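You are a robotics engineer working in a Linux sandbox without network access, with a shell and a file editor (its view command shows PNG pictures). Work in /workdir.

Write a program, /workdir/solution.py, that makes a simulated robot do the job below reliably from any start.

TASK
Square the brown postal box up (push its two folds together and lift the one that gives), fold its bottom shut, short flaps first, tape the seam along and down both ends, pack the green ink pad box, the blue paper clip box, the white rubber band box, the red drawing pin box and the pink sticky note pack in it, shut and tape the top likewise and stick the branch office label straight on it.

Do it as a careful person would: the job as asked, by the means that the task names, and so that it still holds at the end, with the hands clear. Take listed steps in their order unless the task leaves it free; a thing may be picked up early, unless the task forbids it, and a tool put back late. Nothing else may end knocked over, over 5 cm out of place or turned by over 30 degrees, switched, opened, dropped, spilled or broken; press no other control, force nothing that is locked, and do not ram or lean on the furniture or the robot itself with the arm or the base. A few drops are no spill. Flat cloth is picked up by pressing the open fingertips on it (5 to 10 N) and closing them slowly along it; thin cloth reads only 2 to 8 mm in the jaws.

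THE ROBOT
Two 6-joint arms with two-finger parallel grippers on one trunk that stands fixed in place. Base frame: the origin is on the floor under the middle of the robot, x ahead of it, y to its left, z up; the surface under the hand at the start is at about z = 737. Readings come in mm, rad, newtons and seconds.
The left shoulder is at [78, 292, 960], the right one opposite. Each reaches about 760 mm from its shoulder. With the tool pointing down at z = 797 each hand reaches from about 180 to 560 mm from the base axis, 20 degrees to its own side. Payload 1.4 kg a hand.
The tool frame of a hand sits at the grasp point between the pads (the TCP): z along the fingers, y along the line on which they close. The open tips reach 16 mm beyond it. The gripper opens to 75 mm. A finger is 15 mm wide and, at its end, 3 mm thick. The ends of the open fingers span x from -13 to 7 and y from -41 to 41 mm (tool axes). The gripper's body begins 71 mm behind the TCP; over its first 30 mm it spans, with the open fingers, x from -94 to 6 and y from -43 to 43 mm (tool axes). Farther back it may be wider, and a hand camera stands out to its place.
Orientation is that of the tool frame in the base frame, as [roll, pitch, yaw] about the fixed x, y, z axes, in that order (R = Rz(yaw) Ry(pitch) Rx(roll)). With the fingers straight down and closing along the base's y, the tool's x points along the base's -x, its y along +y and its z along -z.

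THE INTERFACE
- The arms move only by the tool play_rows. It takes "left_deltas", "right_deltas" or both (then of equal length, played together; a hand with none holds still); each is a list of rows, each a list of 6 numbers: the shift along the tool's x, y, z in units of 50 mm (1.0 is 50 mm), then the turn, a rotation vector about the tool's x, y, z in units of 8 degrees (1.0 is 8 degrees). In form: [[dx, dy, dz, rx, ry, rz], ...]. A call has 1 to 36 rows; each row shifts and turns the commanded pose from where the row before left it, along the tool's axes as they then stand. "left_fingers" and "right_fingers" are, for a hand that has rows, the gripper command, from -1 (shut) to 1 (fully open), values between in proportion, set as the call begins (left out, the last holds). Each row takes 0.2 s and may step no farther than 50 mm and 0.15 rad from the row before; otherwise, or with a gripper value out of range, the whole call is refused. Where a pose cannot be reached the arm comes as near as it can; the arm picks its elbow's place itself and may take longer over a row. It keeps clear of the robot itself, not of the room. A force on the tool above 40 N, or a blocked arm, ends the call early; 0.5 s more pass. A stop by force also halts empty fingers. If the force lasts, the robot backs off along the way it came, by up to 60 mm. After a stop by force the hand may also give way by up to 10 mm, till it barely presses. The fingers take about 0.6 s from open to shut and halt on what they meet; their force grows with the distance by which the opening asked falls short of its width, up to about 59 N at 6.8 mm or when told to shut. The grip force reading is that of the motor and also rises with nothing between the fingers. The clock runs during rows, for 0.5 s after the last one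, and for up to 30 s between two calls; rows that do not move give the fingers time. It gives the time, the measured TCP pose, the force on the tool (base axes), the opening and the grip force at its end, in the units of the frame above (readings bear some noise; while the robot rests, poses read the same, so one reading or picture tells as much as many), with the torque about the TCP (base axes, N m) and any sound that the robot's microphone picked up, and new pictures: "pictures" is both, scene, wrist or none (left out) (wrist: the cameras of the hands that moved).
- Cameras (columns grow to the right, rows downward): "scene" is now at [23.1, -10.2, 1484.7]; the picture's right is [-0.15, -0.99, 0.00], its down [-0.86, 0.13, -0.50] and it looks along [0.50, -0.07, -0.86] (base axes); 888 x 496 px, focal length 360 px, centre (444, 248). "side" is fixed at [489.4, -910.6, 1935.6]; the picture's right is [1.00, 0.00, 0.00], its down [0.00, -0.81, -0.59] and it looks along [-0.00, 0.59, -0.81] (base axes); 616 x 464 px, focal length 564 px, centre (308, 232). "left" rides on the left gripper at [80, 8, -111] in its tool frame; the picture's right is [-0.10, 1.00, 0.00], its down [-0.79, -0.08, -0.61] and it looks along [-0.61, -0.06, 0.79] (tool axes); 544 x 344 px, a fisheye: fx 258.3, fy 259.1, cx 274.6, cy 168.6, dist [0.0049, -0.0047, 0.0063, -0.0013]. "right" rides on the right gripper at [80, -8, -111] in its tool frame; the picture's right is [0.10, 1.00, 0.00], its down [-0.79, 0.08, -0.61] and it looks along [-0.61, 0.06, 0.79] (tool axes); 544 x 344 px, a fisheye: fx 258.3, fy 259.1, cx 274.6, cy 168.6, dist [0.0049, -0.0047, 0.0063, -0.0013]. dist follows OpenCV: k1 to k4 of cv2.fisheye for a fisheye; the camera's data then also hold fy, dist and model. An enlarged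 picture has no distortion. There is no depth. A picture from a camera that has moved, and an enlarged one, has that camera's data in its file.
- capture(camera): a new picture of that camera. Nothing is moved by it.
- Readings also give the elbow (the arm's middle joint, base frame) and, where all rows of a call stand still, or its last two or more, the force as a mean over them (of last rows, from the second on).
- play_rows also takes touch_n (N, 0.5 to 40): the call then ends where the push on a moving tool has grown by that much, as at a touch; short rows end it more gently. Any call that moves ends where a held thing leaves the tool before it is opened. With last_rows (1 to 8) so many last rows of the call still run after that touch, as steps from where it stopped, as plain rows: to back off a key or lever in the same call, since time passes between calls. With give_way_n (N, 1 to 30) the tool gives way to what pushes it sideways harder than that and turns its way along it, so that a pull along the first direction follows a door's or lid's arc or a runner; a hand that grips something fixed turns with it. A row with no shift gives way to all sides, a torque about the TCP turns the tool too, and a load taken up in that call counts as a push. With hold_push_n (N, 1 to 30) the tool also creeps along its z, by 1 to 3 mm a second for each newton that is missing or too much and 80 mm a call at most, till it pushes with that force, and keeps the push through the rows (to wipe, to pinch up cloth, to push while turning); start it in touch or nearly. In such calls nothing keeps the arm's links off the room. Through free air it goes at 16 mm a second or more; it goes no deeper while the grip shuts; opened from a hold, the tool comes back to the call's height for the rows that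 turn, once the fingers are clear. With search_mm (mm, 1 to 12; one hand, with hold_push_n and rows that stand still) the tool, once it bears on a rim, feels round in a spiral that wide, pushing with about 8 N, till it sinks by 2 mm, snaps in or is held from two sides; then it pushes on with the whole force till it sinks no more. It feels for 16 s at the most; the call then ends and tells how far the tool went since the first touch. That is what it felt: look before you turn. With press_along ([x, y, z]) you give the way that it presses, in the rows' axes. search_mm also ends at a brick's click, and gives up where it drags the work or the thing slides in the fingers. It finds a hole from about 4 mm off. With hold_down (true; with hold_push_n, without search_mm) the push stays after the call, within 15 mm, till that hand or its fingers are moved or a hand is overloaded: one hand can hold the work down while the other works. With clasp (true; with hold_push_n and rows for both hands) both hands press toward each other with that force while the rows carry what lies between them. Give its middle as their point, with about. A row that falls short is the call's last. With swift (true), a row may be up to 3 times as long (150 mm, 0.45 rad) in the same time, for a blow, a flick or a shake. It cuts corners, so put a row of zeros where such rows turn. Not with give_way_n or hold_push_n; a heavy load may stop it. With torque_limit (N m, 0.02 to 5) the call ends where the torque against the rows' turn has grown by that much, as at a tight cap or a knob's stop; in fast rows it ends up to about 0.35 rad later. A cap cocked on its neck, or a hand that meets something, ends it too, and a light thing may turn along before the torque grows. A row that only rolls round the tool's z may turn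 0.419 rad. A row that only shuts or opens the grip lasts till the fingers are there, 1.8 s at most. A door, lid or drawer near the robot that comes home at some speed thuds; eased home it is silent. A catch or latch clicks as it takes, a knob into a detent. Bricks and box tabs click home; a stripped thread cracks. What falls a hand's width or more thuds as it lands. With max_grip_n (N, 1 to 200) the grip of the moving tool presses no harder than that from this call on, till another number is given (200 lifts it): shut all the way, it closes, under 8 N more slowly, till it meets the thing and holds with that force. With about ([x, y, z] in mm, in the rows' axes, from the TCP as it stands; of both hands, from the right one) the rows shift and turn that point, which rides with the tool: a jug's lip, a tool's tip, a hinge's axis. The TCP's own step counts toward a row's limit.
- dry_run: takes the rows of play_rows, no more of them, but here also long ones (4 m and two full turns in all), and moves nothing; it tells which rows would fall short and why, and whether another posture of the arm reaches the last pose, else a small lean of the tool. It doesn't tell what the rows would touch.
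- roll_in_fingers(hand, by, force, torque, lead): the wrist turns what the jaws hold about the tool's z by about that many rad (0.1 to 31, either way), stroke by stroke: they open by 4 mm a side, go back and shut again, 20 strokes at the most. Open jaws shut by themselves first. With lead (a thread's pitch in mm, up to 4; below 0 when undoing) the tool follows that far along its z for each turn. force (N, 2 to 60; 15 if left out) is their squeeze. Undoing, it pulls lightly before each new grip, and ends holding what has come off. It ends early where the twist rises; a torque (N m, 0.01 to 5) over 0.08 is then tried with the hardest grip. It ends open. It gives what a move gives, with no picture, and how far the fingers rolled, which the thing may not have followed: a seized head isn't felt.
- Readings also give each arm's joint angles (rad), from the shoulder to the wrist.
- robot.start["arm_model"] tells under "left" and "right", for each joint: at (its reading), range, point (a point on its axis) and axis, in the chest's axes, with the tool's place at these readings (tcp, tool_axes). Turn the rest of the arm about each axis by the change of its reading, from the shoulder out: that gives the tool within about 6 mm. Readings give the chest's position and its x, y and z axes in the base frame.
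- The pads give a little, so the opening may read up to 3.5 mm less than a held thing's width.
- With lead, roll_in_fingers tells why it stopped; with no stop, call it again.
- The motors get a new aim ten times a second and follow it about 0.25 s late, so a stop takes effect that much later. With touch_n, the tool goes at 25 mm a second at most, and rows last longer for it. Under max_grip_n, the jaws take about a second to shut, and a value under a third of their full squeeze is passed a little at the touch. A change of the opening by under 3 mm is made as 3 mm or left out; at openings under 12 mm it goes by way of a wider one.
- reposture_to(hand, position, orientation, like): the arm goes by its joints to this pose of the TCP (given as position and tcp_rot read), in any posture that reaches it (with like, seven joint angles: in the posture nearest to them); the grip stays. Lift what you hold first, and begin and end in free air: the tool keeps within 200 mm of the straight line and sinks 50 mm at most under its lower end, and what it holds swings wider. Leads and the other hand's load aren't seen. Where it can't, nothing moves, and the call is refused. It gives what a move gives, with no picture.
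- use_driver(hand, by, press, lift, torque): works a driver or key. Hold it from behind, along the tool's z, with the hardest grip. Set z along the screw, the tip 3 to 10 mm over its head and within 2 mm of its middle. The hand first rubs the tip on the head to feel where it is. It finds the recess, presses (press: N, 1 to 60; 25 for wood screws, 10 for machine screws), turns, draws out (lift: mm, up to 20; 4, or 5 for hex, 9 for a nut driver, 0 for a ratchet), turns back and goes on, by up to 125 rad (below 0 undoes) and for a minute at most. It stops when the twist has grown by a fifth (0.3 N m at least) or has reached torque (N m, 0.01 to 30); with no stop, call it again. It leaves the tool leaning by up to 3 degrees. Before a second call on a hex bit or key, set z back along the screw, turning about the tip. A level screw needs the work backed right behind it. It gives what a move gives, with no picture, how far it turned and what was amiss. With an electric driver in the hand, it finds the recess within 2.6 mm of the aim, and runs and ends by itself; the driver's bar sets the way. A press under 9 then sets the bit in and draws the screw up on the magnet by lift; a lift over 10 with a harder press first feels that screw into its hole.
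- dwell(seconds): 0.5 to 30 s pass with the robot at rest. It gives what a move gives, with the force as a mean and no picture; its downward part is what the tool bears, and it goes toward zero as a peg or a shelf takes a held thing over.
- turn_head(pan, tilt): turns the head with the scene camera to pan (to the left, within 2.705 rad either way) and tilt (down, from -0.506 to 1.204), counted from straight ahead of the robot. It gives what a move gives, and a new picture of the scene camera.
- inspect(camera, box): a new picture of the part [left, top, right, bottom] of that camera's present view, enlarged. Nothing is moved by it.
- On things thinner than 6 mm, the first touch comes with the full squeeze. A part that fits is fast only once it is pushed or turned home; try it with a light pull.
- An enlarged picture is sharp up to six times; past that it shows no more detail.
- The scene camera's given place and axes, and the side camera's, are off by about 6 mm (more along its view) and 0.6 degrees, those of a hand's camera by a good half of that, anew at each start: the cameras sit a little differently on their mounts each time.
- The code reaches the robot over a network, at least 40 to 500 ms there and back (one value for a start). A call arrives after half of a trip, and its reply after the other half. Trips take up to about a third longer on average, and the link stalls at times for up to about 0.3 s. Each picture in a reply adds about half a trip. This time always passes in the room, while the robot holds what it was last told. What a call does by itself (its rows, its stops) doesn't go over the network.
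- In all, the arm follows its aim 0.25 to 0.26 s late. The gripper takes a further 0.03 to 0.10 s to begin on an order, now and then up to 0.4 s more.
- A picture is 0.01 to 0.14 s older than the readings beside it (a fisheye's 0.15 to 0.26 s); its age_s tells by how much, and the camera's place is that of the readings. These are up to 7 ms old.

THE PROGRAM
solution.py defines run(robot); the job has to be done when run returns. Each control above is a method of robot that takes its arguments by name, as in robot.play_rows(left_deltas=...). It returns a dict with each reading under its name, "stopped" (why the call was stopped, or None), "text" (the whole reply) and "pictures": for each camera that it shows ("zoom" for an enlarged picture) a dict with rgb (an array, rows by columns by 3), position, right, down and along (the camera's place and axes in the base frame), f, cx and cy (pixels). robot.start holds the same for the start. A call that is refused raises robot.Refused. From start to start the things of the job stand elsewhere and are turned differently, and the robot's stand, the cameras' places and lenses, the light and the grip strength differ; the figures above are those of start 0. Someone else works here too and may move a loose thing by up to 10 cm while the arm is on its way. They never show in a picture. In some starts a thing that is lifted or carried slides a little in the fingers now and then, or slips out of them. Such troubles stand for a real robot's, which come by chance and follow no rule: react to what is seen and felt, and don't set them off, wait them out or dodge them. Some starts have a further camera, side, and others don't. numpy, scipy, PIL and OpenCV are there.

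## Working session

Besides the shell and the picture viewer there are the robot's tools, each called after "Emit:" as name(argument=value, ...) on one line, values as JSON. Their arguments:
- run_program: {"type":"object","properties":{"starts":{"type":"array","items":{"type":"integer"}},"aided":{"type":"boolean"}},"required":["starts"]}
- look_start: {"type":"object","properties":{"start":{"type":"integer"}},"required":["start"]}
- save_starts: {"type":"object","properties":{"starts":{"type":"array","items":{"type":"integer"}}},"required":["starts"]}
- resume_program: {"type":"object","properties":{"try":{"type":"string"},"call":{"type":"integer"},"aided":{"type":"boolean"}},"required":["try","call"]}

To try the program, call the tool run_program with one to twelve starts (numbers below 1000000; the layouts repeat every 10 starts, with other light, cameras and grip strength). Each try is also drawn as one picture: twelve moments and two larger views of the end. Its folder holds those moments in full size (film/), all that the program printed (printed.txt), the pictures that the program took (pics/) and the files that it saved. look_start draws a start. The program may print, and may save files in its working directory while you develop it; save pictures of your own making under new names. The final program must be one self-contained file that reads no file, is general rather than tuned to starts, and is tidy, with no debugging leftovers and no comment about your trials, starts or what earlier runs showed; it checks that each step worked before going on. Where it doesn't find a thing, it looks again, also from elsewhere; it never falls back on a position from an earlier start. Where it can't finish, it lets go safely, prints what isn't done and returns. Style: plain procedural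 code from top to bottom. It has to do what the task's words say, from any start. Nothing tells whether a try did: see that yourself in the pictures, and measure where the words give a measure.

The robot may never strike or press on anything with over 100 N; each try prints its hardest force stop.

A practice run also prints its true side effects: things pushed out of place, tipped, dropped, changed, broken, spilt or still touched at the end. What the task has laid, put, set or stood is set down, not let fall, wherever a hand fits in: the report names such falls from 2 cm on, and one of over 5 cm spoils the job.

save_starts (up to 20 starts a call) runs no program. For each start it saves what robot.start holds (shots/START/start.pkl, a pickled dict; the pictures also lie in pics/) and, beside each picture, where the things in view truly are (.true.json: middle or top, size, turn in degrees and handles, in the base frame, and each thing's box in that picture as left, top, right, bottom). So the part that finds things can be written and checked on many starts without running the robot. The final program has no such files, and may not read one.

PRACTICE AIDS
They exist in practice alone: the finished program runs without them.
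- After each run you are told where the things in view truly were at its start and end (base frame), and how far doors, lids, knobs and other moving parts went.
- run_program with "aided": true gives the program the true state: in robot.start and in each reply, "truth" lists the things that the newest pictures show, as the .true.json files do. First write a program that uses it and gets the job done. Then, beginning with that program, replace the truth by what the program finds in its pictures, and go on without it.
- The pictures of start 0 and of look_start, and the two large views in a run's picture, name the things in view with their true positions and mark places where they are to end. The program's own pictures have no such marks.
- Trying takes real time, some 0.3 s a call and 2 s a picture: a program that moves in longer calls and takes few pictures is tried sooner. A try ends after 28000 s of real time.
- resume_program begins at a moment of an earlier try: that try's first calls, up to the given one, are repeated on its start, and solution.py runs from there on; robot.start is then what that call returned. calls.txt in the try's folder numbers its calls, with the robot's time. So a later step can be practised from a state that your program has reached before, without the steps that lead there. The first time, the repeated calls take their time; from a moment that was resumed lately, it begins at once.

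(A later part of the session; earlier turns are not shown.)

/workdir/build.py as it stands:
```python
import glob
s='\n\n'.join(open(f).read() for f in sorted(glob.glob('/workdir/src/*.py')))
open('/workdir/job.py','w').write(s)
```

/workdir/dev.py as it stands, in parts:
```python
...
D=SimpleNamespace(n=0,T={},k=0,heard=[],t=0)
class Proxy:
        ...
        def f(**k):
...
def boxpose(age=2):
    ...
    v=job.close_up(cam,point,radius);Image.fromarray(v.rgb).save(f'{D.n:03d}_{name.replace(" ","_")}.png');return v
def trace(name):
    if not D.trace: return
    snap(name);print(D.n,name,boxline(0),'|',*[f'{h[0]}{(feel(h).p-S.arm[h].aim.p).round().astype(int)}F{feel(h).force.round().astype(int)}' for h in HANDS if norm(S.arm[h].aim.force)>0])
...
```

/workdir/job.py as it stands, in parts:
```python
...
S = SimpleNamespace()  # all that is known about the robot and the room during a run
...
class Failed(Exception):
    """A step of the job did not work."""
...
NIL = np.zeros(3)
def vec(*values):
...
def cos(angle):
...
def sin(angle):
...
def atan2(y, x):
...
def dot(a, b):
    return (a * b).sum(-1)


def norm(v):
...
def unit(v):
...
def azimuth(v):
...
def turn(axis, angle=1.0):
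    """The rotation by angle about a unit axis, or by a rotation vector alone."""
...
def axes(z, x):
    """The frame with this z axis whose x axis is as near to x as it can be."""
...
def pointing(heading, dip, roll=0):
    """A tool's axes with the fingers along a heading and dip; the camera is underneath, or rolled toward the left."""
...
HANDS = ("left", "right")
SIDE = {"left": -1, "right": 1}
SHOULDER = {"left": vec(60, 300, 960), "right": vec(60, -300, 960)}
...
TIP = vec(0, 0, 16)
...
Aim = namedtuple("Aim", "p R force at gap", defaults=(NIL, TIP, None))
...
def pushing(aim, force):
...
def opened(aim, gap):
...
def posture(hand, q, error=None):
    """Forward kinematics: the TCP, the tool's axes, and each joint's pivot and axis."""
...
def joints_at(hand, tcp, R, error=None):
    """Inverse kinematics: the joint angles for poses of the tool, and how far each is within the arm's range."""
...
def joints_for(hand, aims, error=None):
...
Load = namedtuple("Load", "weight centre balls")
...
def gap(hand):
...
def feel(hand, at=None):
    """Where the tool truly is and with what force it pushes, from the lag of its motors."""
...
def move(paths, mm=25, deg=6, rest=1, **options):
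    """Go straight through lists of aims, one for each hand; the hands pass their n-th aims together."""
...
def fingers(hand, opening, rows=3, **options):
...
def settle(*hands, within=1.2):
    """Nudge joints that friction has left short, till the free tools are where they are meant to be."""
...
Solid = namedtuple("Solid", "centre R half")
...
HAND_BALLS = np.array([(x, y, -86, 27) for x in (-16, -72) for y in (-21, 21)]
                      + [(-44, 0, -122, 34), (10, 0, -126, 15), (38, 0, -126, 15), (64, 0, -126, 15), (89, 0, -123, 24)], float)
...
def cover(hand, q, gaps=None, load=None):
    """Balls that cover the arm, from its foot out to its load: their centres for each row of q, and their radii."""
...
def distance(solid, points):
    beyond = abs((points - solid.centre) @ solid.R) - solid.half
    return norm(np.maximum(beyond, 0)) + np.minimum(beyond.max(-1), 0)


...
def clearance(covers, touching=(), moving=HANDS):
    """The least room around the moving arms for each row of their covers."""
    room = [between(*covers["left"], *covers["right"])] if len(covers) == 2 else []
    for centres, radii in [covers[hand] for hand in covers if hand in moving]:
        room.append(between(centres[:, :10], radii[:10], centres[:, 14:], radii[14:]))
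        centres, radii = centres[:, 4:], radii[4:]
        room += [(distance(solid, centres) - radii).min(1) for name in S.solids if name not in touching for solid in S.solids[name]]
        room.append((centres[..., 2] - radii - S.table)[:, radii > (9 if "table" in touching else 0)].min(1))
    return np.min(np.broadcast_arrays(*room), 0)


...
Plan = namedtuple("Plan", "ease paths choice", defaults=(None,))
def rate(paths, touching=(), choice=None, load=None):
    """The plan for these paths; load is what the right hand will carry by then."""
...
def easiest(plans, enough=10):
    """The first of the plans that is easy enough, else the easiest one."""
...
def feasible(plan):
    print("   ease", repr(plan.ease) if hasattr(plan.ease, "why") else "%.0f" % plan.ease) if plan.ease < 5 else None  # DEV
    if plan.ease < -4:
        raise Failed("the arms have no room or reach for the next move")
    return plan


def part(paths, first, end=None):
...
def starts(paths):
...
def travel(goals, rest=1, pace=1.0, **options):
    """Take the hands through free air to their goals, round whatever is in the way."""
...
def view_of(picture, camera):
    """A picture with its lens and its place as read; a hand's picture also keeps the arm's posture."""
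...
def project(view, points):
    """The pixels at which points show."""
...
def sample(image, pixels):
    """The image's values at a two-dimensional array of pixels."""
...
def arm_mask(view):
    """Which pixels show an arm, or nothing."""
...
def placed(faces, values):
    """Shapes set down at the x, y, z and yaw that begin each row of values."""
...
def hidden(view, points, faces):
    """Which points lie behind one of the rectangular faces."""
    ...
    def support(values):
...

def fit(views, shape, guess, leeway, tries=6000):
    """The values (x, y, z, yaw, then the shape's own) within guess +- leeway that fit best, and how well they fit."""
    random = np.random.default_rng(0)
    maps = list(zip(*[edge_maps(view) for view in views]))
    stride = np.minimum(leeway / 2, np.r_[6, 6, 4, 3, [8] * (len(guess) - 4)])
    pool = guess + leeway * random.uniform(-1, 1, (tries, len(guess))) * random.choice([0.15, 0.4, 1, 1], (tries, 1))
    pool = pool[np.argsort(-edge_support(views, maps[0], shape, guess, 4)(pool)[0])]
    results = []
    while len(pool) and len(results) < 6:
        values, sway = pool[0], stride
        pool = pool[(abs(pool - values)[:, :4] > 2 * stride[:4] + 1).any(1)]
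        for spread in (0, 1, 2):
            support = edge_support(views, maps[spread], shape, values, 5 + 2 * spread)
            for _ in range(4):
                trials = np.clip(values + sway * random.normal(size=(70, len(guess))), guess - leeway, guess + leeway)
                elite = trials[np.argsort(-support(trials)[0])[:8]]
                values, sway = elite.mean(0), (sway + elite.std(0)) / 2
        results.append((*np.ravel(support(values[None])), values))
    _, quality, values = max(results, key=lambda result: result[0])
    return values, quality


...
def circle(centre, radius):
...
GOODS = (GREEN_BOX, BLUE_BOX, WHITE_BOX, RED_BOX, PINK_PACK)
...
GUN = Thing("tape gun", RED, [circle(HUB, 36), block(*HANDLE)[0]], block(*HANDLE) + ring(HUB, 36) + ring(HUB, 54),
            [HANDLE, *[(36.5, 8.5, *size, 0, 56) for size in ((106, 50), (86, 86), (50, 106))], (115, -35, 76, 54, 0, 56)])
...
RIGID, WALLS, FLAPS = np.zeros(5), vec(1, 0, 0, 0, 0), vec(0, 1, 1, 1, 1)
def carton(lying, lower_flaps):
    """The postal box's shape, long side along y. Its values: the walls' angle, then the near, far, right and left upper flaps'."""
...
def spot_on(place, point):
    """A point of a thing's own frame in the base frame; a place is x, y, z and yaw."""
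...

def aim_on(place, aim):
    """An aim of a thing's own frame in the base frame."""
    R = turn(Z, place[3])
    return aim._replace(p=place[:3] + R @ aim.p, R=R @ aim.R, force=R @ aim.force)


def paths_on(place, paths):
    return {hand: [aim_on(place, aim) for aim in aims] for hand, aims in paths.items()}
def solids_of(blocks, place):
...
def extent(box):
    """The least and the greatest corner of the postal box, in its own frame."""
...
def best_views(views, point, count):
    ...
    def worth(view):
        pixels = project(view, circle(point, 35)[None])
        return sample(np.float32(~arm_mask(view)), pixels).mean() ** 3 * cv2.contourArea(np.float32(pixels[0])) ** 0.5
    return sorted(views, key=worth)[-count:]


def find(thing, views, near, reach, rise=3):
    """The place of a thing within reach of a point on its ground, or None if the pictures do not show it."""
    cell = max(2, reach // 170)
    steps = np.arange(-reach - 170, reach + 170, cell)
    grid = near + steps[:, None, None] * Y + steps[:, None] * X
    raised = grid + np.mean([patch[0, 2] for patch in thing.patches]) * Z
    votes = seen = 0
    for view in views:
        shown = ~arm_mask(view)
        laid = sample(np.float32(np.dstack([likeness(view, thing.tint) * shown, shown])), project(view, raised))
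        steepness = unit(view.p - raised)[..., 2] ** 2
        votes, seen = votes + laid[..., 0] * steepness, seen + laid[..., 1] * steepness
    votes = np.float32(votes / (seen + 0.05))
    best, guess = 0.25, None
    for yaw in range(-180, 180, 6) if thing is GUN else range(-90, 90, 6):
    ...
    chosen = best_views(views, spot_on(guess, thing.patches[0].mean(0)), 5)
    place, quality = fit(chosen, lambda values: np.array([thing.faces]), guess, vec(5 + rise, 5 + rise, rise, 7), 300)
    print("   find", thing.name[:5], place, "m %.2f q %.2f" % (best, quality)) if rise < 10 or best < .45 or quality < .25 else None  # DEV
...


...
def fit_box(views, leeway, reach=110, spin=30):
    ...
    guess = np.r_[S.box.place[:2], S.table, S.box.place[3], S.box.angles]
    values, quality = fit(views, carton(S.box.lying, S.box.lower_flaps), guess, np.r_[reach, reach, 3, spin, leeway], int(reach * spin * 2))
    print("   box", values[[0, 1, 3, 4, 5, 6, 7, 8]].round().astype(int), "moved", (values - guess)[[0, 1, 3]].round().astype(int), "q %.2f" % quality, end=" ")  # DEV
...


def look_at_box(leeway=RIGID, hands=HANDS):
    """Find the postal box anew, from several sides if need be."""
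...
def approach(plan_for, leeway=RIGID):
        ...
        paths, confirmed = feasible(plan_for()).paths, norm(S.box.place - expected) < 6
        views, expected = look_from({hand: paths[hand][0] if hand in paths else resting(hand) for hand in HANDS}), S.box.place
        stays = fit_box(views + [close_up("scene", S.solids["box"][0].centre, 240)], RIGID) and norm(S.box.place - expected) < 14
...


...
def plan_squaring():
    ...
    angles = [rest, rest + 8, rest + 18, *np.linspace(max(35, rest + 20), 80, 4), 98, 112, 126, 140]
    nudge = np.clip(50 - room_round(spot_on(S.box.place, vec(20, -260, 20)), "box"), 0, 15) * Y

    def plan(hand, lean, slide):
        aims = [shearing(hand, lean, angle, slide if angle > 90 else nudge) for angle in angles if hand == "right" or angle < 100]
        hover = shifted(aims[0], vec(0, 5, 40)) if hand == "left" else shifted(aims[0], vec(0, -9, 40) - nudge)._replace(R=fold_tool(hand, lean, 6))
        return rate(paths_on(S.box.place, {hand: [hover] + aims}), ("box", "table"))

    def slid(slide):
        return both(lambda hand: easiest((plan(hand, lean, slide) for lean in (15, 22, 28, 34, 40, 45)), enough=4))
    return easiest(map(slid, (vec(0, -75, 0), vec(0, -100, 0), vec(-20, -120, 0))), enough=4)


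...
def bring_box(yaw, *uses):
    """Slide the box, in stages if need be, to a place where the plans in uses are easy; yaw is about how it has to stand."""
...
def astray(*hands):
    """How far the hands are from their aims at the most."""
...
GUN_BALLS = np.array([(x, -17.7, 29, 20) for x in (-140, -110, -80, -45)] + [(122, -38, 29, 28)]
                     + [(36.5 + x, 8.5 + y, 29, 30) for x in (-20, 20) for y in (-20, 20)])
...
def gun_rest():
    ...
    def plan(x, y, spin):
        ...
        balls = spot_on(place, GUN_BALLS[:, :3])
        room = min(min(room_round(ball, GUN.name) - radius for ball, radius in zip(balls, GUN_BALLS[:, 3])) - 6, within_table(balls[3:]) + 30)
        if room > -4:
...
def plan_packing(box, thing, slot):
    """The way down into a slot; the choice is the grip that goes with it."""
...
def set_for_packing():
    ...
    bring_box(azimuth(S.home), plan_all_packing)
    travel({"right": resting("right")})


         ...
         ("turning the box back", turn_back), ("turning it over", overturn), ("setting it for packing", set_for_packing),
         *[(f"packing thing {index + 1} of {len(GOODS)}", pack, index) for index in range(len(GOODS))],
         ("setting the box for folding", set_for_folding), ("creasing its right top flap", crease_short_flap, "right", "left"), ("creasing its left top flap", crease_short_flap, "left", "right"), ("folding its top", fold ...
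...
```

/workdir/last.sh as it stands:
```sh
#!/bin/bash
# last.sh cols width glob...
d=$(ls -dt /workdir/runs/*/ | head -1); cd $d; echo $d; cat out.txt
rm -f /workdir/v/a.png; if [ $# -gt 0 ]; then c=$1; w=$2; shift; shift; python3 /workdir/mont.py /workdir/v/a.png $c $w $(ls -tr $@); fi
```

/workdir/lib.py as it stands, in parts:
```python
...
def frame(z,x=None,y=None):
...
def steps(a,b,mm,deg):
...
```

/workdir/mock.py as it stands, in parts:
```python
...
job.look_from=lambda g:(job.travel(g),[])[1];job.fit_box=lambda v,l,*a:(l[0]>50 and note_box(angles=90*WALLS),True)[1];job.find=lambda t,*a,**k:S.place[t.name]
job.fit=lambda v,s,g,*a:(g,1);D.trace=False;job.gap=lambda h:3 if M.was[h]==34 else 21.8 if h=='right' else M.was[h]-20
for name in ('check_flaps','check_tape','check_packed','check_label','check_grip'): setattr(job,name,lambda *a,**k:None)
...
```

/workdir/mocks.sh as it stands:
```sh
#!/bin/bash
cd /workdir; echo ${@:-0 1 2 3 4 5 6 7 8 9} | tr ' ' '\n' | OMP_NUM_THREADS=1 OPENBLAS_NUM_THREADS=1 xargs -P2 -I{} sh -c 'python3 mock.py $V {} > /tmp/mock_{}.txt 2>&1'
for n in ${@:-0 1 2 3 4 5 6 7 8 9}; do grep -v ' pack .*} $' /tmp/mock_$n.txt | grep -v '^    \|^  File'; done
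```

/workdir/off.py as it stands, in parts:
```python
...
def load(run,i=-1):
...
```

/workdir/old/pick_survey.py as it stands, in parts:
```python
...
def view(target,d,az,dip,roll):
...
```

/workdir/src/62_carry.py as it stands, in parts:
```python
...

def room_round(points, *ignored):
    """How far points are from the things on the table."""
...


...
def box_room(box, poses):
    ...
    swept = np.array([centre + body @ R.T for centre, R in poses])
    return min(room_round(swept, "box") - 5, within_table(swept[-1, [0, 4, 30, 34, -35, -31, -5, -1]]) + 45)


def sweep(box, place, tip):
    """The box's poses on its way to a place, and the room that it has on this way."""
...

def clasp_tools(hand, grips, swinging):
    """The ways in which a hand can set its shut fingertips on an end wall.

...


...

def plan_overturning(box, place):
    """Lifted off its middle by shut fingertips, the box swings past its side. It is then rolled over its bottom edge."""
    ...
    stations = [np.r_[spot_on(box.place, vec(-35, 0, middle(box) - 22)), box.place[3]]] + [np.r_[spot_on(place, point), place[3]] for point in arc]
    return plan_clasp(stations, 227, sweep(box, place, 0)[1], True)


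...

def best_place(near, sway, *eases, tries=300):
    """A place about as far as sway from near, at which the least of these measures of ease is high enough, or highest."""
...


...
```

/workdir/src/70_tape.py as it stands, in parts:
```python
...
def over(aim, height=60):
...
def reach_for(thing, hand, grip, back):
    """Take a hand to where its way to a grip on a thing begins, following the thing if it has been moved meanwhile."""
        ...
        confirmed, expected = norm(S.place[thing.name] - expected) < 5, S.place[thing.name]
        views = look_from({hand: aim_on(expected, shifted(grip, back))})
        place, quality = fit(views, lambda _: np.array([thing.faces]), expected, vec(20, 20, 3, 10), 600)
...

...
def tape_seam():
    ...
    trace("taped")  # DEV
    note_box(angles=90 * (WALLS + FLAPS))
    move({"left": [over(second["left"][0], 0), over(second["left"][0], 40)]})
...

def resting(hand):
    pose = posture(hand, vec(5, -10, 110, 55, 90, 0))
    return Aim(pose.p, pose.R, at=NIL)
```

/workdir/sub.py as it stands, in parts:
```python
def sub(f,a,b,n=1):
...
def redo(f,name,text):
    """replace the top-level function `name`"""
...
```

```bash
cd /workdir && python3 - <<'E'
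from sub import *
s=open('src/62_carry.py').read();i=s.index('def clasp_tools');j=s.index('def plan_overturning')
s=s[:i]+'''def wall_tools(hand, grips, swinging):
    """The ways in which a hand can set its shut fingertips on a wall.

    They grip the card only if they stand nearly square to it, and let it swing only if they touch it with a corner.
    """
    inward, rolls = SIDE[hand] * Y, range(-30, 151, 15)
    slants = range(25, 76, 10) if not grips else (17,) if swinging else (8, 17)
    spins = vec(-35, -15, 15, 35, 145, 165, 195, 215) if grips and swinging else np.arange(0, 360, 30)
    tools = np.array([axes(cos(slant) * inward + sin(slant) * (cos(roll) * X - sin(roll) * Z), inward) for slant in slants for roll in rolls])
    tools = (tools[:, None] @ turn(Z, spins[:, None])).reshape(-1, 3, 3)
    balls, radii = (HAND_BALLS[:, :3] - TIP) @ tools.transpose(0, 2, 1), HAND_BALLS[:, 3]
    return tools[((balls @ inward + radii < 0) | (balls @ Z - radii > 85) & (not swinging)).all(1)]


def corner_tools(hand):
    """The ways in which a hand can set its open fingers astride a corner of the box."""
    inward, leans = SIDE[hand] * Y, (-0.05, 0.15, 0.35, 0.6, 0.9)
    pointings = [unit(a * (inward + X) + b * (inward - X) - Z) for a in leans for b in leans]
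    return np.array([axes(z, np.cross(across, z)) for z in pointings for across in (X, -X)])


# Of two hands on opposite walls, one has to grip; the other merely pushes.
SLIDING_TOOLS, SWINGING_TOOLS = [[{hand: wall_tools(hand, hand == gripping, swinging) for hand in HANDS} for gripping in HANDS]
                                 for swinging in (False, True)]
CORNER_TOOLS = {hand: corner_tools(hand) for hand in HANDS}


def plan_clasp(stations, room, tools, spin, width, force=10, opening=0):
    """Both hands squeeze the box between them, along its y axis turned by spin, and take the point midway through the stations."""
    stations = np.array(stations[:1] * 2 + stations + stations[-1:] * 2)
    turns, free = turn(Z, stations[:, 3:] + spin), np.pad(np.zeros(len(stations) - 4), 2, "linear_ramp", end_values=2)[:, None]
    plan = Plan(min(room, 12), {})
    for hand in sorted(HANDS, key=lambda hand: len(tools[hand])):
        inwards, R, best = turns @ (SIDE[hand] * Y), turns @ tools[hand][:, None], Plan(-np.inf, {})
        points = stations[:, :3] - inwards * (width / 2 + 1.5 + (28 + opening / 3) * (free > 1))
        corners = vec(0, 0, 15) + vec(8, 3, 0) * np.tanh(8 * SIDE[hand] * tools[hand][:, 1])
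        margins = joints_at(hand, points - dot(R, corners[:, None, None]), R)[1].min(1)
        for i in np.argsort(-margins)[:40]:
            if min(margins[i], plan.ease) <= max(best.ease, -8):
                break
            aims = [Aim(*pose, corners[i], opening) for pose in zip(points, R[i], force * inwards * (free == 0))]
            best = easiest((best, rate({hand: aims}, ("box",))), np.inf)
        plan = Plan(min(plan.ease, best.ease), {**plan.paths, **best.paths})
        if plan.ease < -8:
            break
    return plan


def plan_sliding(box, place):
    """Once its bottom is taped, the box is stiff enough to be taken by two corners. Between two walls it lags as it is turned."""
    poses, room = sweep(box, place, 0)
    stations = [np.r_[centre + 12 * Z, azimuth(R[:, 0])] for centre, R in poses]
    if box.lower_flaps or box.angles[1] == 90:
        return easiest(plan_clasp(stations, room, CORNER_TOOLS, spin, 230, 7, 44) for spin in (-33, 33))
    stations[-1][3] += np.clip(place[3] - box.place[3], -2, 2)
    return easiest(plan_clasp(stations, room, tools, *way) for way in ((0, 227), (-90, 157)) for tools in SLIDING_TOOLS)


'''+s[j:];open('src/62_carry.py','w').write(s)
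sub('62','''    return plan_clasp(stations, 227, sweep(box, place, 0)[1], True)''','''    room = sweep(box, place, 0)[1]
    return easiest(plan_clasp(stations, room, tools, 0, 227) for tools in SWINGING_TOOLS)''')
redo('62','best_place','''
def best_place(near, sway, *eases, tries=500):
    """A place about as far as sway from near, at which the least of these measures of ease is high enough, or highest."""
    random, leaders, eases = np.random.default_rng(0), [Plan(-np.inf, {}, near)] * 4, list(eases)
    for attempt in range(tries):
        refining = attempt > tries / 5 and attempt % 2
        centre = leaders[random.integers(4)].choice if refining else near
        place, least = centre + sway * random.normal(size=4) * (random.choice([0.1, 0.3]) if refining else min(1, attempt / 30)), np.inf
        rival = next((i for i, leader in enumerate(leaders) if (abs(leader.choice - place) <= sway).all()), -1)
        for ease in eases:
            least = min(least, ease(place))
            if least <= leaders[rival].ease:
                break
        else:
            leaders[rival] = Plan(least, {}, place)
            leaders.sort(key=lambda leader: -leader.ease)
        if leaders[0].ease >= 10 - 5 * attempt / tries:
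            break
    return leaders[0]
''')
sub('60','''        return rate(paths_on(S.box.place, {hand: [hover] + aims}), ("box", "table"))''','''        plan = rate(paths_on(S.box.place, {hand: [hover] + aims}), ("box", "table", GUN.name))
        return plan._replace(ease=min(plan.ease, rate(plan.paths, ("box", "table")).ease + 6))  # a finger may graze the heavy gun''')
sub('60','''    def plan(hand, lean, slide):''','''    def leaning(hand, lean, slide):''')
sub('60','(plan(hand, lean, slide) for','(leaning(hand, lean, slide) for')
sub('00','''    return (a * b).sum(-1)''','''    return np.einsum("...i,...i", a, b)''')
sub('30','''    return norm(np.maximum(beyond, 0)) + np.minimum(beyond.max(-1), 0)''','''    return norm(np.maximum(beyond, 0)) + np.minimum(np.maximum(np.maximum(beyond[..., 0], beyond[..., 1]), beyond[..., 2]), 0)


def room_round(points, ignored, radii=0):
    """The least room between balls and the things in the room."""
    centre, R, half = map(np.array, zip(*[solid for name in S.solids if name not in ignored for solid in S.solids[name]]))
    gaps = distance(Solid(centre[:, None], R, half[:, None]), points.reshape(-1, 3)).min(0)
    return (gaps.reshape(points.shape[:-1]) - radii).min(-1)''')
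redo('62','room_round','')
sub('30','''        room += [(distance(solid, centres) - radii).min(1) for name in S.solids if name not in touching for solid in S.solids[name]]''','''        room.append(room_round(centres, touching, radii))''')
sub('62','room_round(swept, "box") - 5','room_round(swept, ("box",), 5).min()')
sub('60','room_round(spot_on(S.box.place, vec(20, -260, 20)), "box")','room_round(spot_on(S.box.place, vec(20, -260, 20)[None]), ("box",))')
sub('70','min(room_round(ball, GUN.name) - radius for ball, radius in zip(balls, GUN_BALLS[:, 3])) - 6','room_round(balls, (GUN.name,), GUN_BALLS[:, 3] + 6)')
redo('55','aim_on','''
def aim_on(place, aim):
    """An aim of a thing's own frame in the base frame."""
    c, s = cos(place[3]), sin(place[3])
    R = np.array([(c, -s, 0), (s, c, 0), (0, 0, 1)])
    return Aim(place[:3] + R @ aim.p, R @ aim.R, R @ aim.force, aim.at, aim.gap)
''')
E
python3 build.py; time ./mocks.sh | sed 's/the arms have no roo//' | grep -v square_up
```

```text
L 0 [417. -60. 736.  -9.]
  7 turn_gun_aside [ 19 -20  52] 1s {'r:robot': -6} 
  23 turn_gun_home [ -9 -87  39] 0s {'r:robot': -6} 
  sim 684s calls 252 cpu 47s
L 1 [568. 119. 744.  25.]
  17 set_for_folding [-140   17  -19] 2s  3lq6-@5
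  22 tape_seam [-32 -25  37] 1s {'arms': -4} 
  sim 698s calls 259 cpu 55s
L 2 [469. 143. 748.  14.]
  24 turn_for_labelling [0 0 3] 4s {'r:tape g': -3} -3r:tap@0
  sim 701s calls 259 cpu 53s
L 3 [478.  71. 750. -12.]
  17 set_for_folding [-66  57  17] 0s  3lq6-@5
  21 turn_for_taping [-39  62  94] 43s  2r:car@10
  24 turn_for_labelling [ 0  0 20] 2s  2r:car@0
  sim 703s calls 259 cpu 73s
L 4 [556. 168. 730.  10.]
  6 turn_for_taping [-38 -66  53] 22s  5
  sim 728s calls 266 cpu 87s
L 5 [402.  53. 732.   7.]
  6 turn_for_taping [ 38 -86  55] 37s  1r:car@0 1 4
  8 tape_seam [ 38 -86  55] 2s  1r:car@0
  17 set_for_folding [-36  59   0] 0s  3lq6-@0
  20 fold_flaps [-36  59   0] 2s  3lq6-@0
  21 turn_for_taping [  45 -116   41] 13s  4edge 4rq4-@6
  22 tape_seam [  45 -116   41] 1s  4rq4-@6
  sim 695s calls 252 cpu 81s
L 6 [457. -46. 742.   3.]
  sim 680s calls 252 cpu 25s
L 7 [441. -59. 730. -15.]
  sim 690s calls 252 cpu 34s
L 8 [458. -89. 734. -21.]
  sim 709s calls 259 cpu 35s
L 9 [ 481. -118.  739.   -4.]
  9 turn_back [-1  1 46] 1s  4rq6+@9
  11 set_for_packing [-24 -29  44] 13s  FAILED  @bring_box,place_for -4lq3-@0
  sim 296s calls 101 cpu 34s
real	4m41.936s
user	6m0.534s
sys	0m13.689s
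```

```bash
cd /workdir && python3 - <<'E'
from sub import *
sub('60','look_from({hand: paths[hand][0] if hand in paths else resting(hand) for hand in HANDS})','look_from(starts(paths))')
redo('70','resting','')
redo('40','look_from','''
def resting(hand):
    pose = posture(hand, vec(5, -10, 110, 55, 90, 0))
    return Aim(pose.p, pose.R, at=NIL)


def look_from(goals):
    """Take the hands to these aims, an idle one out of the way, and return their pictures from there."""
    travel({**{hand: resting(hand) for hand in HANDS if not S.arm[hand].load}, **goals}, rest=4, pictures="wrist")
    for hand in goals:
        S.view[hand] = view_of(S.reply["pictures"][hand], hand)
    return [S.view[hand] for hand in goals]
''')
sub('90','''    travel({"right": resting("right")})
''','')
sub('62','''        points = stations[:, :3] - inwards * (width / 2 + 1.5 + (28 + opening / 3) * (free > 1))''','''        points = stations[:, :3] - inwards * (width / 2 + 1.5) - (free > 1) * (16 * inwards + (14 + opening) * R[..., 2])''')
sub('62','zip(points, R[i]','zip(points[i], R[i]')
sub('62','''(random.choice([0.1, 0.3]) if refining else min(1, attempt / 30))''','''random.choice((0.1, 0.3) if refining else (1, 1.8)) * min(1, attempt / 40)''')
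E
tail -c 100 src/70_tape.py | od -c | tail -3; python3 build.py
```

```text
0000120   e   ]   ,       W   O   R   K   I   N   G   _   G   R   I   P
0000140   )  \n  \n  \n
0000144
```

Emit:
resume_program(try="064_start6", call=190, aided=true)

```text
start 6: the program ran to its end; ended at 612 s after 78 calls; force stops 0; side effects: post carton left top is still touched; post pad is still touched; post clips is still touched; picture: runs/066_start6/film.png
truly, at the start (base frame, mm): brown postal box middle [453.0, 29.0, 744.0], turned -87.0 degrees; green ink pad box middle [482.0, 236.0, 761.0], turned 87.0 degrees; brown postal box inside top [413.0, 27.0, 820.0], turned -87.0 degrees; blue paper clip box middle [592.0, 231.0, 763.0], turned 87.0 degrees; white rubber band box middle [418.0, 329.0, 765.0], turned 87.0 degrees; red drawing pin box middle [600.0, 320.0, 764.0], turned 87.0 degrees; pink sticky note pack middle [512.0, 324.0, 766.0], turned 87.0 degrees; branch office label middle [492.0, -503.0, 817.0], turned -90.0 degrees; brown postal box back bottom flap middle [377.0, -125.0, 753.0], turned to 0.0 degrees (shut 90.0, open 0.0); brown postal box right bottom flap middle [383.0, -160.0, 746.0], turned to -0.0 degrees (shut 90.0, open 0.0); goods board middle [506.0, 280.0, 746.0], turned 87.0 degrees; brown postal box front bottom flap middle [369.0, 25.0, 744.0], turned to 0.0 degrees (shut 90.0, open 0.0); brown postal box left bottom flap middle [371.0, 60.0, 750.0], turned to 0.0 degrees (shut 90.0, open 0.0); brown postal box back wall middle [461.0, -120.0, 753.0], turned to 178.0 degrees (shut 90.0, open 0.0); brown postal box right wall middle [463.0, -156.0, 746.0], turned to 2.0 degrees (shut 90.0, open 0.0);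 brown postal box left wall middle [451.0, 64.0, 750.0], turned to 2.0 degrees (shut 90.0, open 0.0)
truly, at the end (base frame, mm): brown postal box middle [481.0, 8.0, 789.0], turned -85.0 degrees; green ink pad box middle [368.0, 20.0, 775.0], turned 8.0 degrees; blue paper clip box middle [409.0, -41.0, 785.0], turned 16.0 degrees; white rubber band box middle [418.0, 329.0, 765.0], turned 87.0 degrees; red drawing pin box middle [446.0, -76.0, 763.0], turned 7.0 degrees; pink sticky note pack middle [379.0, -86.0, 765.0], turned 5.0 degrees; branch office label middle [492.0, -503.0, 817.0], turned -90.0 degrees; brown postal box back wall middle [328.0, -6.0, 789.0], turned to 90.0 degrees (shut 90.0, open 0.0); brown postal box right bottom flap middle [411.0, -73.0, 747.0], turned to 89.8 degrees (shut 90.0, open 0.0); brown postal box left bottom flap middle [397.0, 74.0, 747.0], turned to 89.8 degrees (shut 90.0, open 0.0); brown postal box back top flap middle [328.0, -6.0, 873.0], turned to -0.1 degrees (shut 90.0, open 0.0); brown postal box right wall middle [415.0, -111.0, 789.0], turned to 90.0 degrees (shut 90.0, open 0.0); brown postal box left wall middle [394.0, 112.0, 789.0], turned to 90.0 degrees (shut 90.0, open 0.0); brown postal box front top flap middle [481.0, 8.0, 873.0], turned to 0.1 degrees (shut 90.0, open 0.0); brown postal box right top flap middle [415.0, -112.0, 869.0], turned to -1.4 degrees (shut 90.0, open 0.0); brown postal box left top flap middle [393.0, 118.0, 869.0], turned to -9.2 degrees (shut 90.0, open 0.0)
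truly, parts that move: brown postal box back bottom flap turns from 90 (shut) to 0 (open) degrees: 0 at the start, 0 to 90.2 on the way, 90.1 at the end; brown postal box right bottom flap turns from 90 (shut) to 0 (open) degrees: -0 at the start, -0 to 89.9 on the way, 89.8 at the end; brown postal box front bottom flap turns from 90 (shut) to 0 (open) degrees: 0 at the start, 0 to 90.2 on the way, 90.1 at the end; brown postal box left bottom flap turns from 90 (shut) to 0 (open) degrees: 0 at the start, 0 to 89.9 on the way, 89.8 at the end; brown postal box back wall turns from 90 (shut) to 0 (open) degrees: 178 at the start, 90 to 178 on the way, 90 at the end; brown postal box right wall turns from 90 (shut) to 0 (open) degrees: 2 at the start, 2 to 90 on the way, 90 at the end; brown postal box left wall turns from 90 (shut) to 0 (open) degrees: 2 at the start, 2 to 90 on the way, 90 at the end; brown postal box back top flap turns from 90 (shut) to 0 (open) degrees: 1 at the start, -0.1 to 1 on the way, -0.1 at the end
```

```bash
cd /workdir && ./last.sh 6 250 '[0-9]*.png' | cut -c1-170 | sed 's/ [bflr]b=[0-9]*//g;s/array//g;s/  */ /g' | grep -v 'moved \[ *-\?[0-3] *-\?[0-3] *-\?[0-3]\] q 0.[234]'
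```

```text
/workdir/runs/066_start6/
resumed /workdir/runs/064_start6/state_12_191_t460.9.pkl
== 12 packing thing 1 of 5 call 190 t 460.9
 find pink [510.7 323.1 744. -3.7] m 0.58 q 0.13
 stays [-1.5 1.7 2.6 1. ] q 0.39
 gap 39.3
 down [-3.1 3.4 -1.6] [ 0.8 -1.7 -3.9]
208 in [ 3.3 -4.2 2.5] yaw-0.1 w=90 | l[-3 3 -2]F[ 1 -2 -4]
== 13 packing thing 2 of 5 call 210 t 499.6
 box [401 25 5 90 2 0 -2 0] moved [ 0 -7 0] q 0.34 212 true [2.6 0.4 2.6] yaw+0.0 w=90
 find red d [597.6 316.5 743.4 -1.3] m 0.53 q 0.19
 stays [ 1. 3.7 0.5 -2.1] q 0.50
 gap 43.1
 down [-6.1 2. -1.5] [ 1.3 -1. -3. ]
228 in [ 2.3 -4.7 2.5] yaw+0.5 w=90 | l[-6 2 -2]F[ 1 -1 -3]
== 14 packing thing 3 of 5 call 230 t 539.1
 box [402 20 5 90 2 0 -1 0] moved [ 1 -5 0] q 0.32 232 true [2.8 0.4 2.6] yaw-0.0 w=90
 find blue [590.4 230.2 740.7 -4.1] m 0.67 q 0.31
 stays [0.1 0.5 3. 0.9] q 0.48
 gap 45.6
 down [-3.2 2.4 -2.5] [ 0.6 -1.7 -3.4]
248 in [ 2.5 -3.9 2.5] yaw+0.5 w=90 | l[-3 2 -2]F[ 1 -2 -3]
== 15 packing thing 4 of 5 call 250 t 578.3
 box [401 15 6 90 2 0 -2 0] moved [-1 -5 0] q 0.31 252 true [3.7 1.1 2.6] yaw-0.0 w=90
 find green [476.1 235.8 747.2 -3.6] m 0.56 q 0.14
 stays [ 2.4 0.9 -1.8 0.9] q 0.50
 gap 51.0
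 down [-3.1 15.5 14.4] [ 0.1 -3.6 -8.6]
268 in [ 2.1 -14.5 2.4] yaw-0.5 w=90 | l[-3 16 14]F[ 0 -4 -9]
268 611.5 File "/workdir/job.py", line 1759, in pack
 raise Failed(f"the {thing.name} did not go into the box")
job.Failed: the green ink pad box did not go into the box

heard [(143, 'rip, rip, rip'), (144, 'rip'), (149, 'rip, rip, rip, rip'), (150, 'snap')]
```

View /workdir/v/a.png

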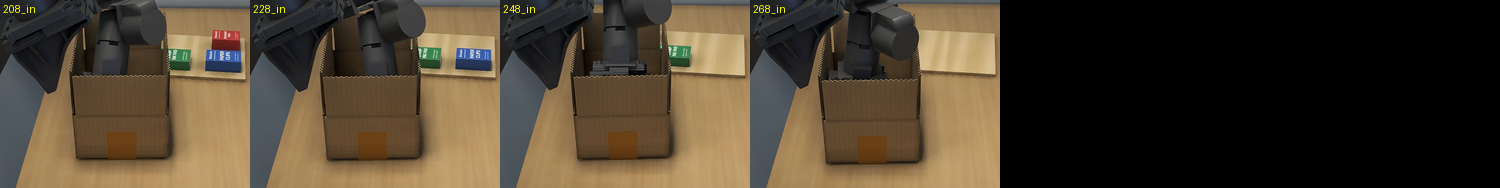

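```bash
cd /workdir && cat > t1.py <<'E'
from mock import *
for i in (13,14,15):
    d,s,_=pickle.load(open(glob.glob(f'runs/066*/state_{i}*')[0],'rb'));vars(S).update(s);vars(D).update(d);b=boxpose(9)[0]
    print(i,[(g.name[:4],((D.T[g.name]['centre']-b)@turn(Z,5)+vec(0,0,47.3)).round(),D.n-D.T[g.name]['n']) for g in GOODS if norm(D.T[g.name]['centre']-b)<130])
for t,sl in S.packing:
    P=plan_packing(S.box,t,sl);a=P.paths['left'];c,r=cover('left',joints_for('left',a)[0],[t.blocks[0][3]]*4);c=(c-S.box.place[:3])@turn(Z,S.box.place[3])
    W={'R':Solid(vec(0,-112,83),np.eye(3),vec(78,2,83)),'L':Solid(vec(0,112,83),np.eye(3),vec(78,2,83)),'N':Solid(vec(-77,0,85),np.eye(3),vec(2,113,85)),'F':Solid(vec(77,0,85),np.eye(3),vec(2,113,85))}
    print(t.name[:4],P.choice.p,round(90-atan2(-P.choice.R[2,2],P.choice.R[0,2])),{k:(distance(w,c)-r).min(1).round() for k,w in W.items()})
E
python3 t1.py
```

```text
13 [('pink', array([-33., -72.,  23.]), 0)]
14 [('red ', array([ 31., -68.,  21.]), 0), ('pink', array([-33., -72.,  23.]), 0)]
15 [('blue', array([  1., -58.,  51.]), 0), ('red ', array([ 32., -67.,  21.]), 0), ('pink', array([-32., -72.,  23.]), 0)]
pink [-9.5  0.  27. ] 35 {'R': array([52., 20.,  7.,  5.]), 'L': array([77.,  1., 11., 11.]), 'N': array([46., 16., 12.,  5.]), 'F': array([74., 39., 38., 45.])}
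red  [-5.5  0.  23. ] 35 {'R': array([52., 20.,  7.,  5.]), 'L': array([77.,  1., 11., 11.]), 'N': array([72., 39., 38., 45.]), 'F': array([45., 16., 12.,  5.])}
blue [ 0.5  0.  21. ] 35 {'R': array([55., 22.,  8.,  5.]), 'L': array([77.,  1., 11., 11.]), 'N': array([56., 27., 27., 27.]), 'F': array([56., 27., 27., 27.])}
gree [29.  0. 21.] 12 {'R': array([84., 18.,  1.,  1.]), 'L': array([126.,  10.,   3.,   3.]), 'N': array([42., 13., 10.,  3.]), 'F': array([68., 39., 40., 47.])}
whit [22.  0. 25.] 0 {'R': array([94., 14.,  2.,  2.]), 'L': array([105.,  30.,  15.,   6.]), 'N': array([70., 39., 42., 49.]), 'F': array([43., 15., 12.,  5.])}
```

```bash
cd /workdir && cat > src/75_pack.py <<'E'
# ---------------------------------------------------------------- packing
# The hand is nearly as long as the box, so its slant settles where along the box it sets a thing down.

FLOOR, PACKED_END = 7.5, -99
Slot = namedtuple("Slot", "slants across bottom")


def size_of(good):
    _, _, length, width, _, height = good.blocks[0]
    return length, width, height


def packing_order():
    """The goods and their slots: two at the box's right end, the two nearest in its middle, and the last on top."""
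    by_distance = sorted(GOODS, key=lambda good: norm(S.place[good.name][:3] - SHOULDER["left"]))
    first, second, last = sorted(by_distance[2:], key=size_of)
    slanting, upright = (35, 41), [range(0, int((80 - size_of(good)[0]) / 1.7), 3) for good in (first, second)]
    return [(first, Slot(slanting, -33, FLOOR)), (second, Slot(slanting, 33, FLOOR)),
            (by_distance[1], Slot(upright[0], -33, FLOOR)), (by_distance[0], Slot(upright[1], 33, FLOOR)),
            (last, Slot(slanting, 26, FLOOR + size_of(second)[2]))]


def plan_packing(box, good, slot):
    """The way down into a slot; the choice is the grip that goes with it."""
    length, width, height = size_of(good)
    touching = [other.name for other in GOODS] + ["box", "table"]

    def plan(slant):
        along = max(-6 - 1.7 * slant, -62)
        right_end = along - 13 if slant < 20 else PACKED_END
        grip = Aim(vec(right_end + length / 2 - along, 0, max(21, height - 5)), pointing(0, 90 - slant), NIL, NIL, width + 20)
        way = [Aim(vec(slot.across * share, along, z), turn(Y, -slot.across / 4) @ pointing(-90, 90 - lean), NIL, NIL, 0) for share, z, lean
               in ((0.5, 215, max(slant, 25)), (0.7, 110, max(slant, 6)), (0.8, 75, slant), (1, slot.bottom + grip.p[2], slant))]
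        pick, put = rate({"left": [aim_on(S.place[good.name], grip)]}, touching), rate(paths_on(box.place, {"left": way}), touching, grip)
        centres, radii = cover("left", joints_for("left", pick.paths["left"])[0], [grip.gap])
        return put._replace(ease=min(put.ease + 3, pick.ease + 9, (distance(box_solid(box), centres) - radii).min()))
    return easiest(map(plan, slot.slants))


def plan_all_packing(box):
    return Plan(min(plan_packing(box, good, slot).ease for good, slot in S.packing), {})


def holds(hand, width):
    return abs(gap(hand) - width) < 6


def pack_next():
    good, slot = S.packing[0]
    width = size_of(good)[1]
    look_at_box(8 * FLAPS, hands=("left",))
    if plan_packing(S.box, good, slot).ease < 1:
        bring_box(azimuth(S.home), plan_all_packing)
    _, paths, grip = plan_packing(S.box, good, slot)
    aim = reach_for(good, "left", grip, 65 * Z)
    move({"left": [over(aim, 30), aim]}, mm=15)
    settle("left")
    fingers("left", 0, rows=5, max_grip_n=14)
    print("   gap", gap("left"))  # DEV
    if not holds("left", width):
        move({"left": [aim, over(aim)]})
        raise Failed(f"the fingers missed the {good.name}")
    S.arm["left"].load = Load(0.6, -grip.p @ grip.R, np.array([np.r_[(15 * Z - grip.p) @ grip.R, 30]]))
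    del S.solids[good.name]
    move({"left": [over(S.arm["left"].aim, 70)]}, mm=15, rest=0)
    travel(starts(paths))
    move(part(paths, 1, 3), mm=12)
    settle("left")
    goal = paths["left"][-1]
    move({"left": [over(goal, 4), pushing(goal, -1.5 * Z)]}, mm=7)
    print("   down", grip.p, feel("left").p - goal.p, feel("left").force)  # DEV
    trace("in")  # DEV
    if astray("left") > 25 or not holds("left", width):
        raise Failed(f"the {good.name} did not go into the box")
    S.arm["left"].load = None
    del S.packing[0]
    move({"left": [opened(goal, width + 8)]}, rest=2, max_grip_n=200)
    move({"left": [opened(aim, width + 8) for aim in [over(goal, 22)] + paths["left"][-2::-1]]}, mm=14, rest=0)
E
python3 - <<'E'
from sub import *
redo('55','note_box','''
def box_solid(box):
    low, high = extent(box)
    return solids_of([(*(low + high)[:2] / 2, *(high - low)[:2], low[2], high[2])], box.place)[0]


def note_box(**changes):
    """Record the postal box's place, stance or angles, and the room that it now takes."""
    vars(S.box).update(changes)
    S.solids["box"] = [box_solid(S.box)]


def behind_box(view, points):
    """Which points the postal box hides, if its place is known."""
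    if "box" not in S.solids:
        return np.zeros(points.shape[:-1], bool)
    return hidden(view, points, placed(carton(S.box.lying, S.box.lower_flaps)(S.box.angles[None]), S.box.place[None])[0])
''')
sub('55','''        pixels = project(view, circle(point, 35)[None])
        return sample(np.float32(~arm_mask(view)), pixels).mean() ** 3 * cv2.contourArea(np.float32(pixels[0])) ** 0.5
    return sorted(views, key=worth)[-count:]''','''        pixels = project(view, circle(point, 35)[None])
        shown = sample(np.float32(~arm_mask(view)), pixels) * ~behind_box(view, circle(point, 35))
        return shown.mean() ** 3 * cv2.contourArea(np.float32(pixels[0])) ** 0.5
    chosen = sorted(views, key=worth)[-count:]
    return [view for view in chosen if worth(view) >= 0.15 * worth(chosen[-1])]''')
sub('55','unit(view.p - raised)[..., 2] ** 2','unit(view.p - raised)[..., 2] ** 2 * ~behind_box(view, raised)')
sub('90','pack, index) for','pack_next) for')
s=open('src/70_tape.py').read().rstrip()+'\n';open('src/70_tape.py','w').write(s)
sub('dev.py',"def trace(name):","def goods():\n    b=boxpose(9)\n    if b: print('  goods',*[f\"{g.name[:2]}{((D.T[g.name]['centre']-b[0])@turn(Z,S.box.place[3])+vec(0,0,47.3)).round().astype(int)}\" for g in GOODS if norm(D.T[g.name]['centre']-b[0])<130])\ndef trace(name):")
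E
cat > exp.py <<'E'
from dev import *
def setup(steps):
    S.packing=packing_order();f=steps[17][1];steps[17]=('set',lambda:(goods(),f()))
    return steps[:25]
E
cat > l.sh <<'E'
#!/bin/bash
/workdir/last.sh ${1:-6} ${2:-250} '[0-9]*.png' | sed 's/ [bflr]b=[89][09]//g;s/array//g;s/  */ /g;s/ w=90//' | grep -v 'moved \[ *-\?[0-6] *-\?[0-6] *-\?[0-3]\] q 0.[234]\|find.*q 0.[345]\|stays.*q 0.[345]\|^resumed' | cut -c1-150
E
chmod +x l.sh; python3 build.py
```

```text
(no output)
```

Emit:
resume_program(try="064_start6", call=190, aided=true)

```text
start 6: the program ran to its end; ended at 596 s after 69 calls; force stops 0; side effects: none; picture: runs/067_start6/film.png
truly, at the start (base frame, mm): brown postal box middle [453.0, 29.0, 744.0], turned -87.0 degrees; green ink pad box middle [482.0, 236.0, 761.0], turned 87.0 degrees; brown postal box inside top [413.0, 27.0, 820.0], turned -87.0 degrees; blue paper clip box middle [592.0, 231.0, 763.0], turned 87.0 degrees; white rubber band box middle [418.0, 329.0, 765.0], turned 87.0 degrees; red drawing pin box middle [600.0, 320.0, 764.0], turned 87.0 degrees; pink sticky note pack middle [512.0, 324.0, 766.0], turned 87.0 degrees; branch office label middle [492.0, -503.0, 817.0], turned -90.0 degrees; brown postal box back bottom flap middle [377.0, -125.0, 753.0], turned to 0.0 degrees (shut 90.0, open 0.0); brown postal box right bottom flap middle [383.0, -160.0, 746.0], turned to -0.0 degrees (shut 90.0, open 0.0); goods board middle [506.0, 280.0, 746.0], turned 87.0 degrees; brown postal box front bottom flap middle [369.0, 25.0, 744.0], turned to 0.0 degrees (shut 90.0, open 0.0); brown postal box left bottom flap middle [371.0, 60.0, 750.0], turned to 0.0 degrees (shut 90.0, open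 0.0); brown postal box back wall middle [461.0, -120.0, 753.0], turned to 178.0 degrees (shut 90.0, open 0.0); brown postal box right wall middle [463.0, -156.0, 746.0], turned to 2.0 degrees (shut 90.0, open 0.0); brown postal box left wall middle [451.0, 64.0, 750.0], turned to 2.0 degrees (shut 90.0, open 0.0)
truly, at the end (base frame, mm): brown postal box middle [481.0, 36.0, 789.0], turned -84.0 degrees; green ink pad box middle [378.0, 40.0, 759.0], turned 4.0 degrees; blue paper clip box middle [592.0, 231.0, 763.0], turned 87.0 degrees; white rubber band box middle [457.0, 314.0, 765.0], turned 79.0 degrees; red drawing pin box middle [445.0, -31.0, 763.0], turned 5.0 degrees; pink sticky note pack middle [376.0, -44.0, 765.0], turned 7.0 degrees; branch office label middle [492.0, -503.0, 817.0], turned -90.0 degrees; goods board middle [506.0, 280.0, 746.0], turned 87.0 degrees; brown postal box left top flap middle [393.0, 140.0, 869.0], turned to 0.0 degrees (shut 90.0, open 0.0); brown postal box left wall middle [393.0, 140.0, 789.0], turned to 90.0 degrees (shut 90.0, open 0.0); brown postal box right top flap middle [416.0, -84.0, 869.0], turned to -1.5 degrees (shut 90.0, open 0.0); brown postal box left bottom flap middle [397.0, 102.0, 747.0], turned to 89.9 degrees (shut 90.0, open 0.0); red tape gun middle [384.0, -429.0, 771.0], turned 43.0 degrees; brown postal box front top flap middle [481.0, 36.0, 873.0], turned to 0.1 degrees (shut 90.0, open 0.0); brown postal box right wall middle [415.0, -83.0, 789.0], turned to 90.0 degrees (shut 90.0, open 0.0); brown postal box front bottom flap middle [443.0, 32.0, 744.0], turned to 90.2 degrees (shut 90.0, open 0.0)
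truly, parts that move: brown postal box back bottom flap turns from 90 (shut) to 0 (open) degrees: 0 at the start, 0 to 90.2 on the way, 90.2 at the end; brown postal box right bottom flap turns from 90 (shut) to 0 (open) degrees: -0 at the start, -0 to 89.9 on the way, 89.9 at the end; brown postal box front bottom flap turns from 90 (shut) to 0 (open) degrees: 0 at the start, 0 to 90.2 on the way, 90.2 at the end; brown postal box left bottom flap turns from 90 (shut) to 0 (open) degrees: 0 at the start, 0 to 89.9 on the way, 89.9 at the end; brown postal box back wall turns from 90 (shut) to 0 (open) degrees: 178 at the start, 90 to 178 on the way, 90 at the end; brown postal box right wall turns from 90 (shut) to 0 (open) degrees: 2 at the start, 2 to 90 on the way, 90 at the end; brown postal box left wall turns from 90 (shut) to 0 (open) degrees: 2 at the start, 2 to 90 on the way, 90 at the end; brown postal box back top flap turns from 90 (shut) to 0 (open) degrees: 1 at the start, 1 to 1 on the way, 1 at the end
```

```bash
cd /workdir && ./l.sh
```

```text
/workdir/runs/067_start6/
== 12 packing thing 1 of 5 call 190 t 460.9
 gap 39.3
 down [-11. 0. 27.] [-2.3 2.5 -2.7] [ 0.4 -1. -2.3]
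205 in [2.6 0. 2.6] yaw+0.1 | l[-2 3 -3]F[ 0 -1 -2]
== 13 packing thing 2 of 5 call 207 t 496.9
 gap 43.1
 down [-7. 0. 23.] [-2. 2.8 0.4] [ 1.1 -1.4 -2.9]
225 in [2.9 0.6 2.5] yaw+0.2 | l[-2 3 0]F[ 1 -1 -3]
== 14 packing thing 3 of 5 call 227 t 536.4
 gap 51.0
 down [29. 0. 21.] [ 5.1 -5.2 5.3] [-0.5 0.5 -4. ]
245 in [ 0.6 -1.4 2.6] yaw+1.2 rt=-2 | l[ 5 -5 5]F[ 0 0 -4]
== 15 packing thing 4 of 5 call 247 t 575.2
 gap 46.9
259 STOPPED stopped in row 1 (left hand): the held thing left the tool; the commanded pose is now the measured one
259 596.5 File "/workdir/job.py", line 1773, in pack_next
 travel(starts(paths))
 ~~~~~~^^^^^^^^^^^^^^^
 File "/workdir/job.py", line 480, in travel
 play(paths, **options)
 ~~~~^^^^^^^^^^^^^^^^^^
 File "/workdir/job.py", line 295, in play
 raise Failed(f"a move fell short ({stopped or 'out of reach'})")
job.Failed: a move fell short (stopped in row 1 (left hand): the held thing left the tool; the commanded pose is now the measured one)

heard [(143, 'rip, rip, rip'), (144, 'rip'), (149, 'rip, rip, rip, rip'), (150, 'snap')]
```

```bash
cd /workdir && python3 - <<'E'
from sub import *
sub('50','''    _, quality, values = max(results, key=lambda result: result[0])
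    return values, quality''','''    return max(results, key=lambda result: result.support)''')
sub('50','results.append((*np.ravel(support(values[None])), values))','results.append(Fit(values, *np.ravel(support(values[None]))))')
sub('50','def fit(views','''# The support is summed over all edges that should show, and the quality is its mean.
Fit = namedtuple("Fit", "values support quality")


def fit(views''')
sub('55','place, quality = fit(','place, _, quality = fit(');sub('55','values, quality = fit(','values, _, quality = fit(');sub('70','place, quality = fit(','place, _, quality = fit(')
sub('mock.py','(g,1);','Fit(g,1,1);')
E
python3 build.py; cat > t1.py <<'E'
from mock import *
for r,k,true in (('063',191,'up'),('064',191,'open'),('059',193,'lying'),('058',181,'lying'),('060',197,'up'),('067',192,'open'),('064',170,'up')):
    f=glob.glob(f'runs/{r}*/fit_{k}.pkl')[0];views,a,box,table,T,n=pickle.load(open(f,'rb'));o=[]
    for name,ly,lo,an in (('open',False,90,90*WALLS),('lying',True,90,90*WALLS),('up',False,0,90*(WALLS+FLAPS))):
        F=_f=job.__dict__['edge_support'] and off_fit(views,carton(ly,lo),np.r_[box.place,an],np.r_[130,130,3,40,RIGID],10000);o.append('%s %d %.2f'%(name,F.support,F.quality))
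    print(r,true,o)
E
sed -i 's/^job.fit=lambda/off_fit=job.fit;job.fit=lambda/' mock.py; python3 t1.py
```

```text
063 up ['open 2670 0.23', 'lying 1318 0.13', 'up 3587 0.31']
064 open ['open 3433 0.31', 'lying 920 0.10', 'up 1894 0.17']
059 lying ['open 124 0.01', 'lying 1688 0.25', 'up 436 0.05']
058 lying ['open 827 0.07', 'lying 2700 0.30', 'up 618 0.06']
060 up ['open 509 0.05', 'lying 562 0.05', 'up 878 0.09']
067 open ['open 2258 0.31', 'lying 716 0.12', 'up 1150 0.16']
064 up ['open 1631 0.13', 'lying 1028 0.10', 'up 2651 0.22']
```

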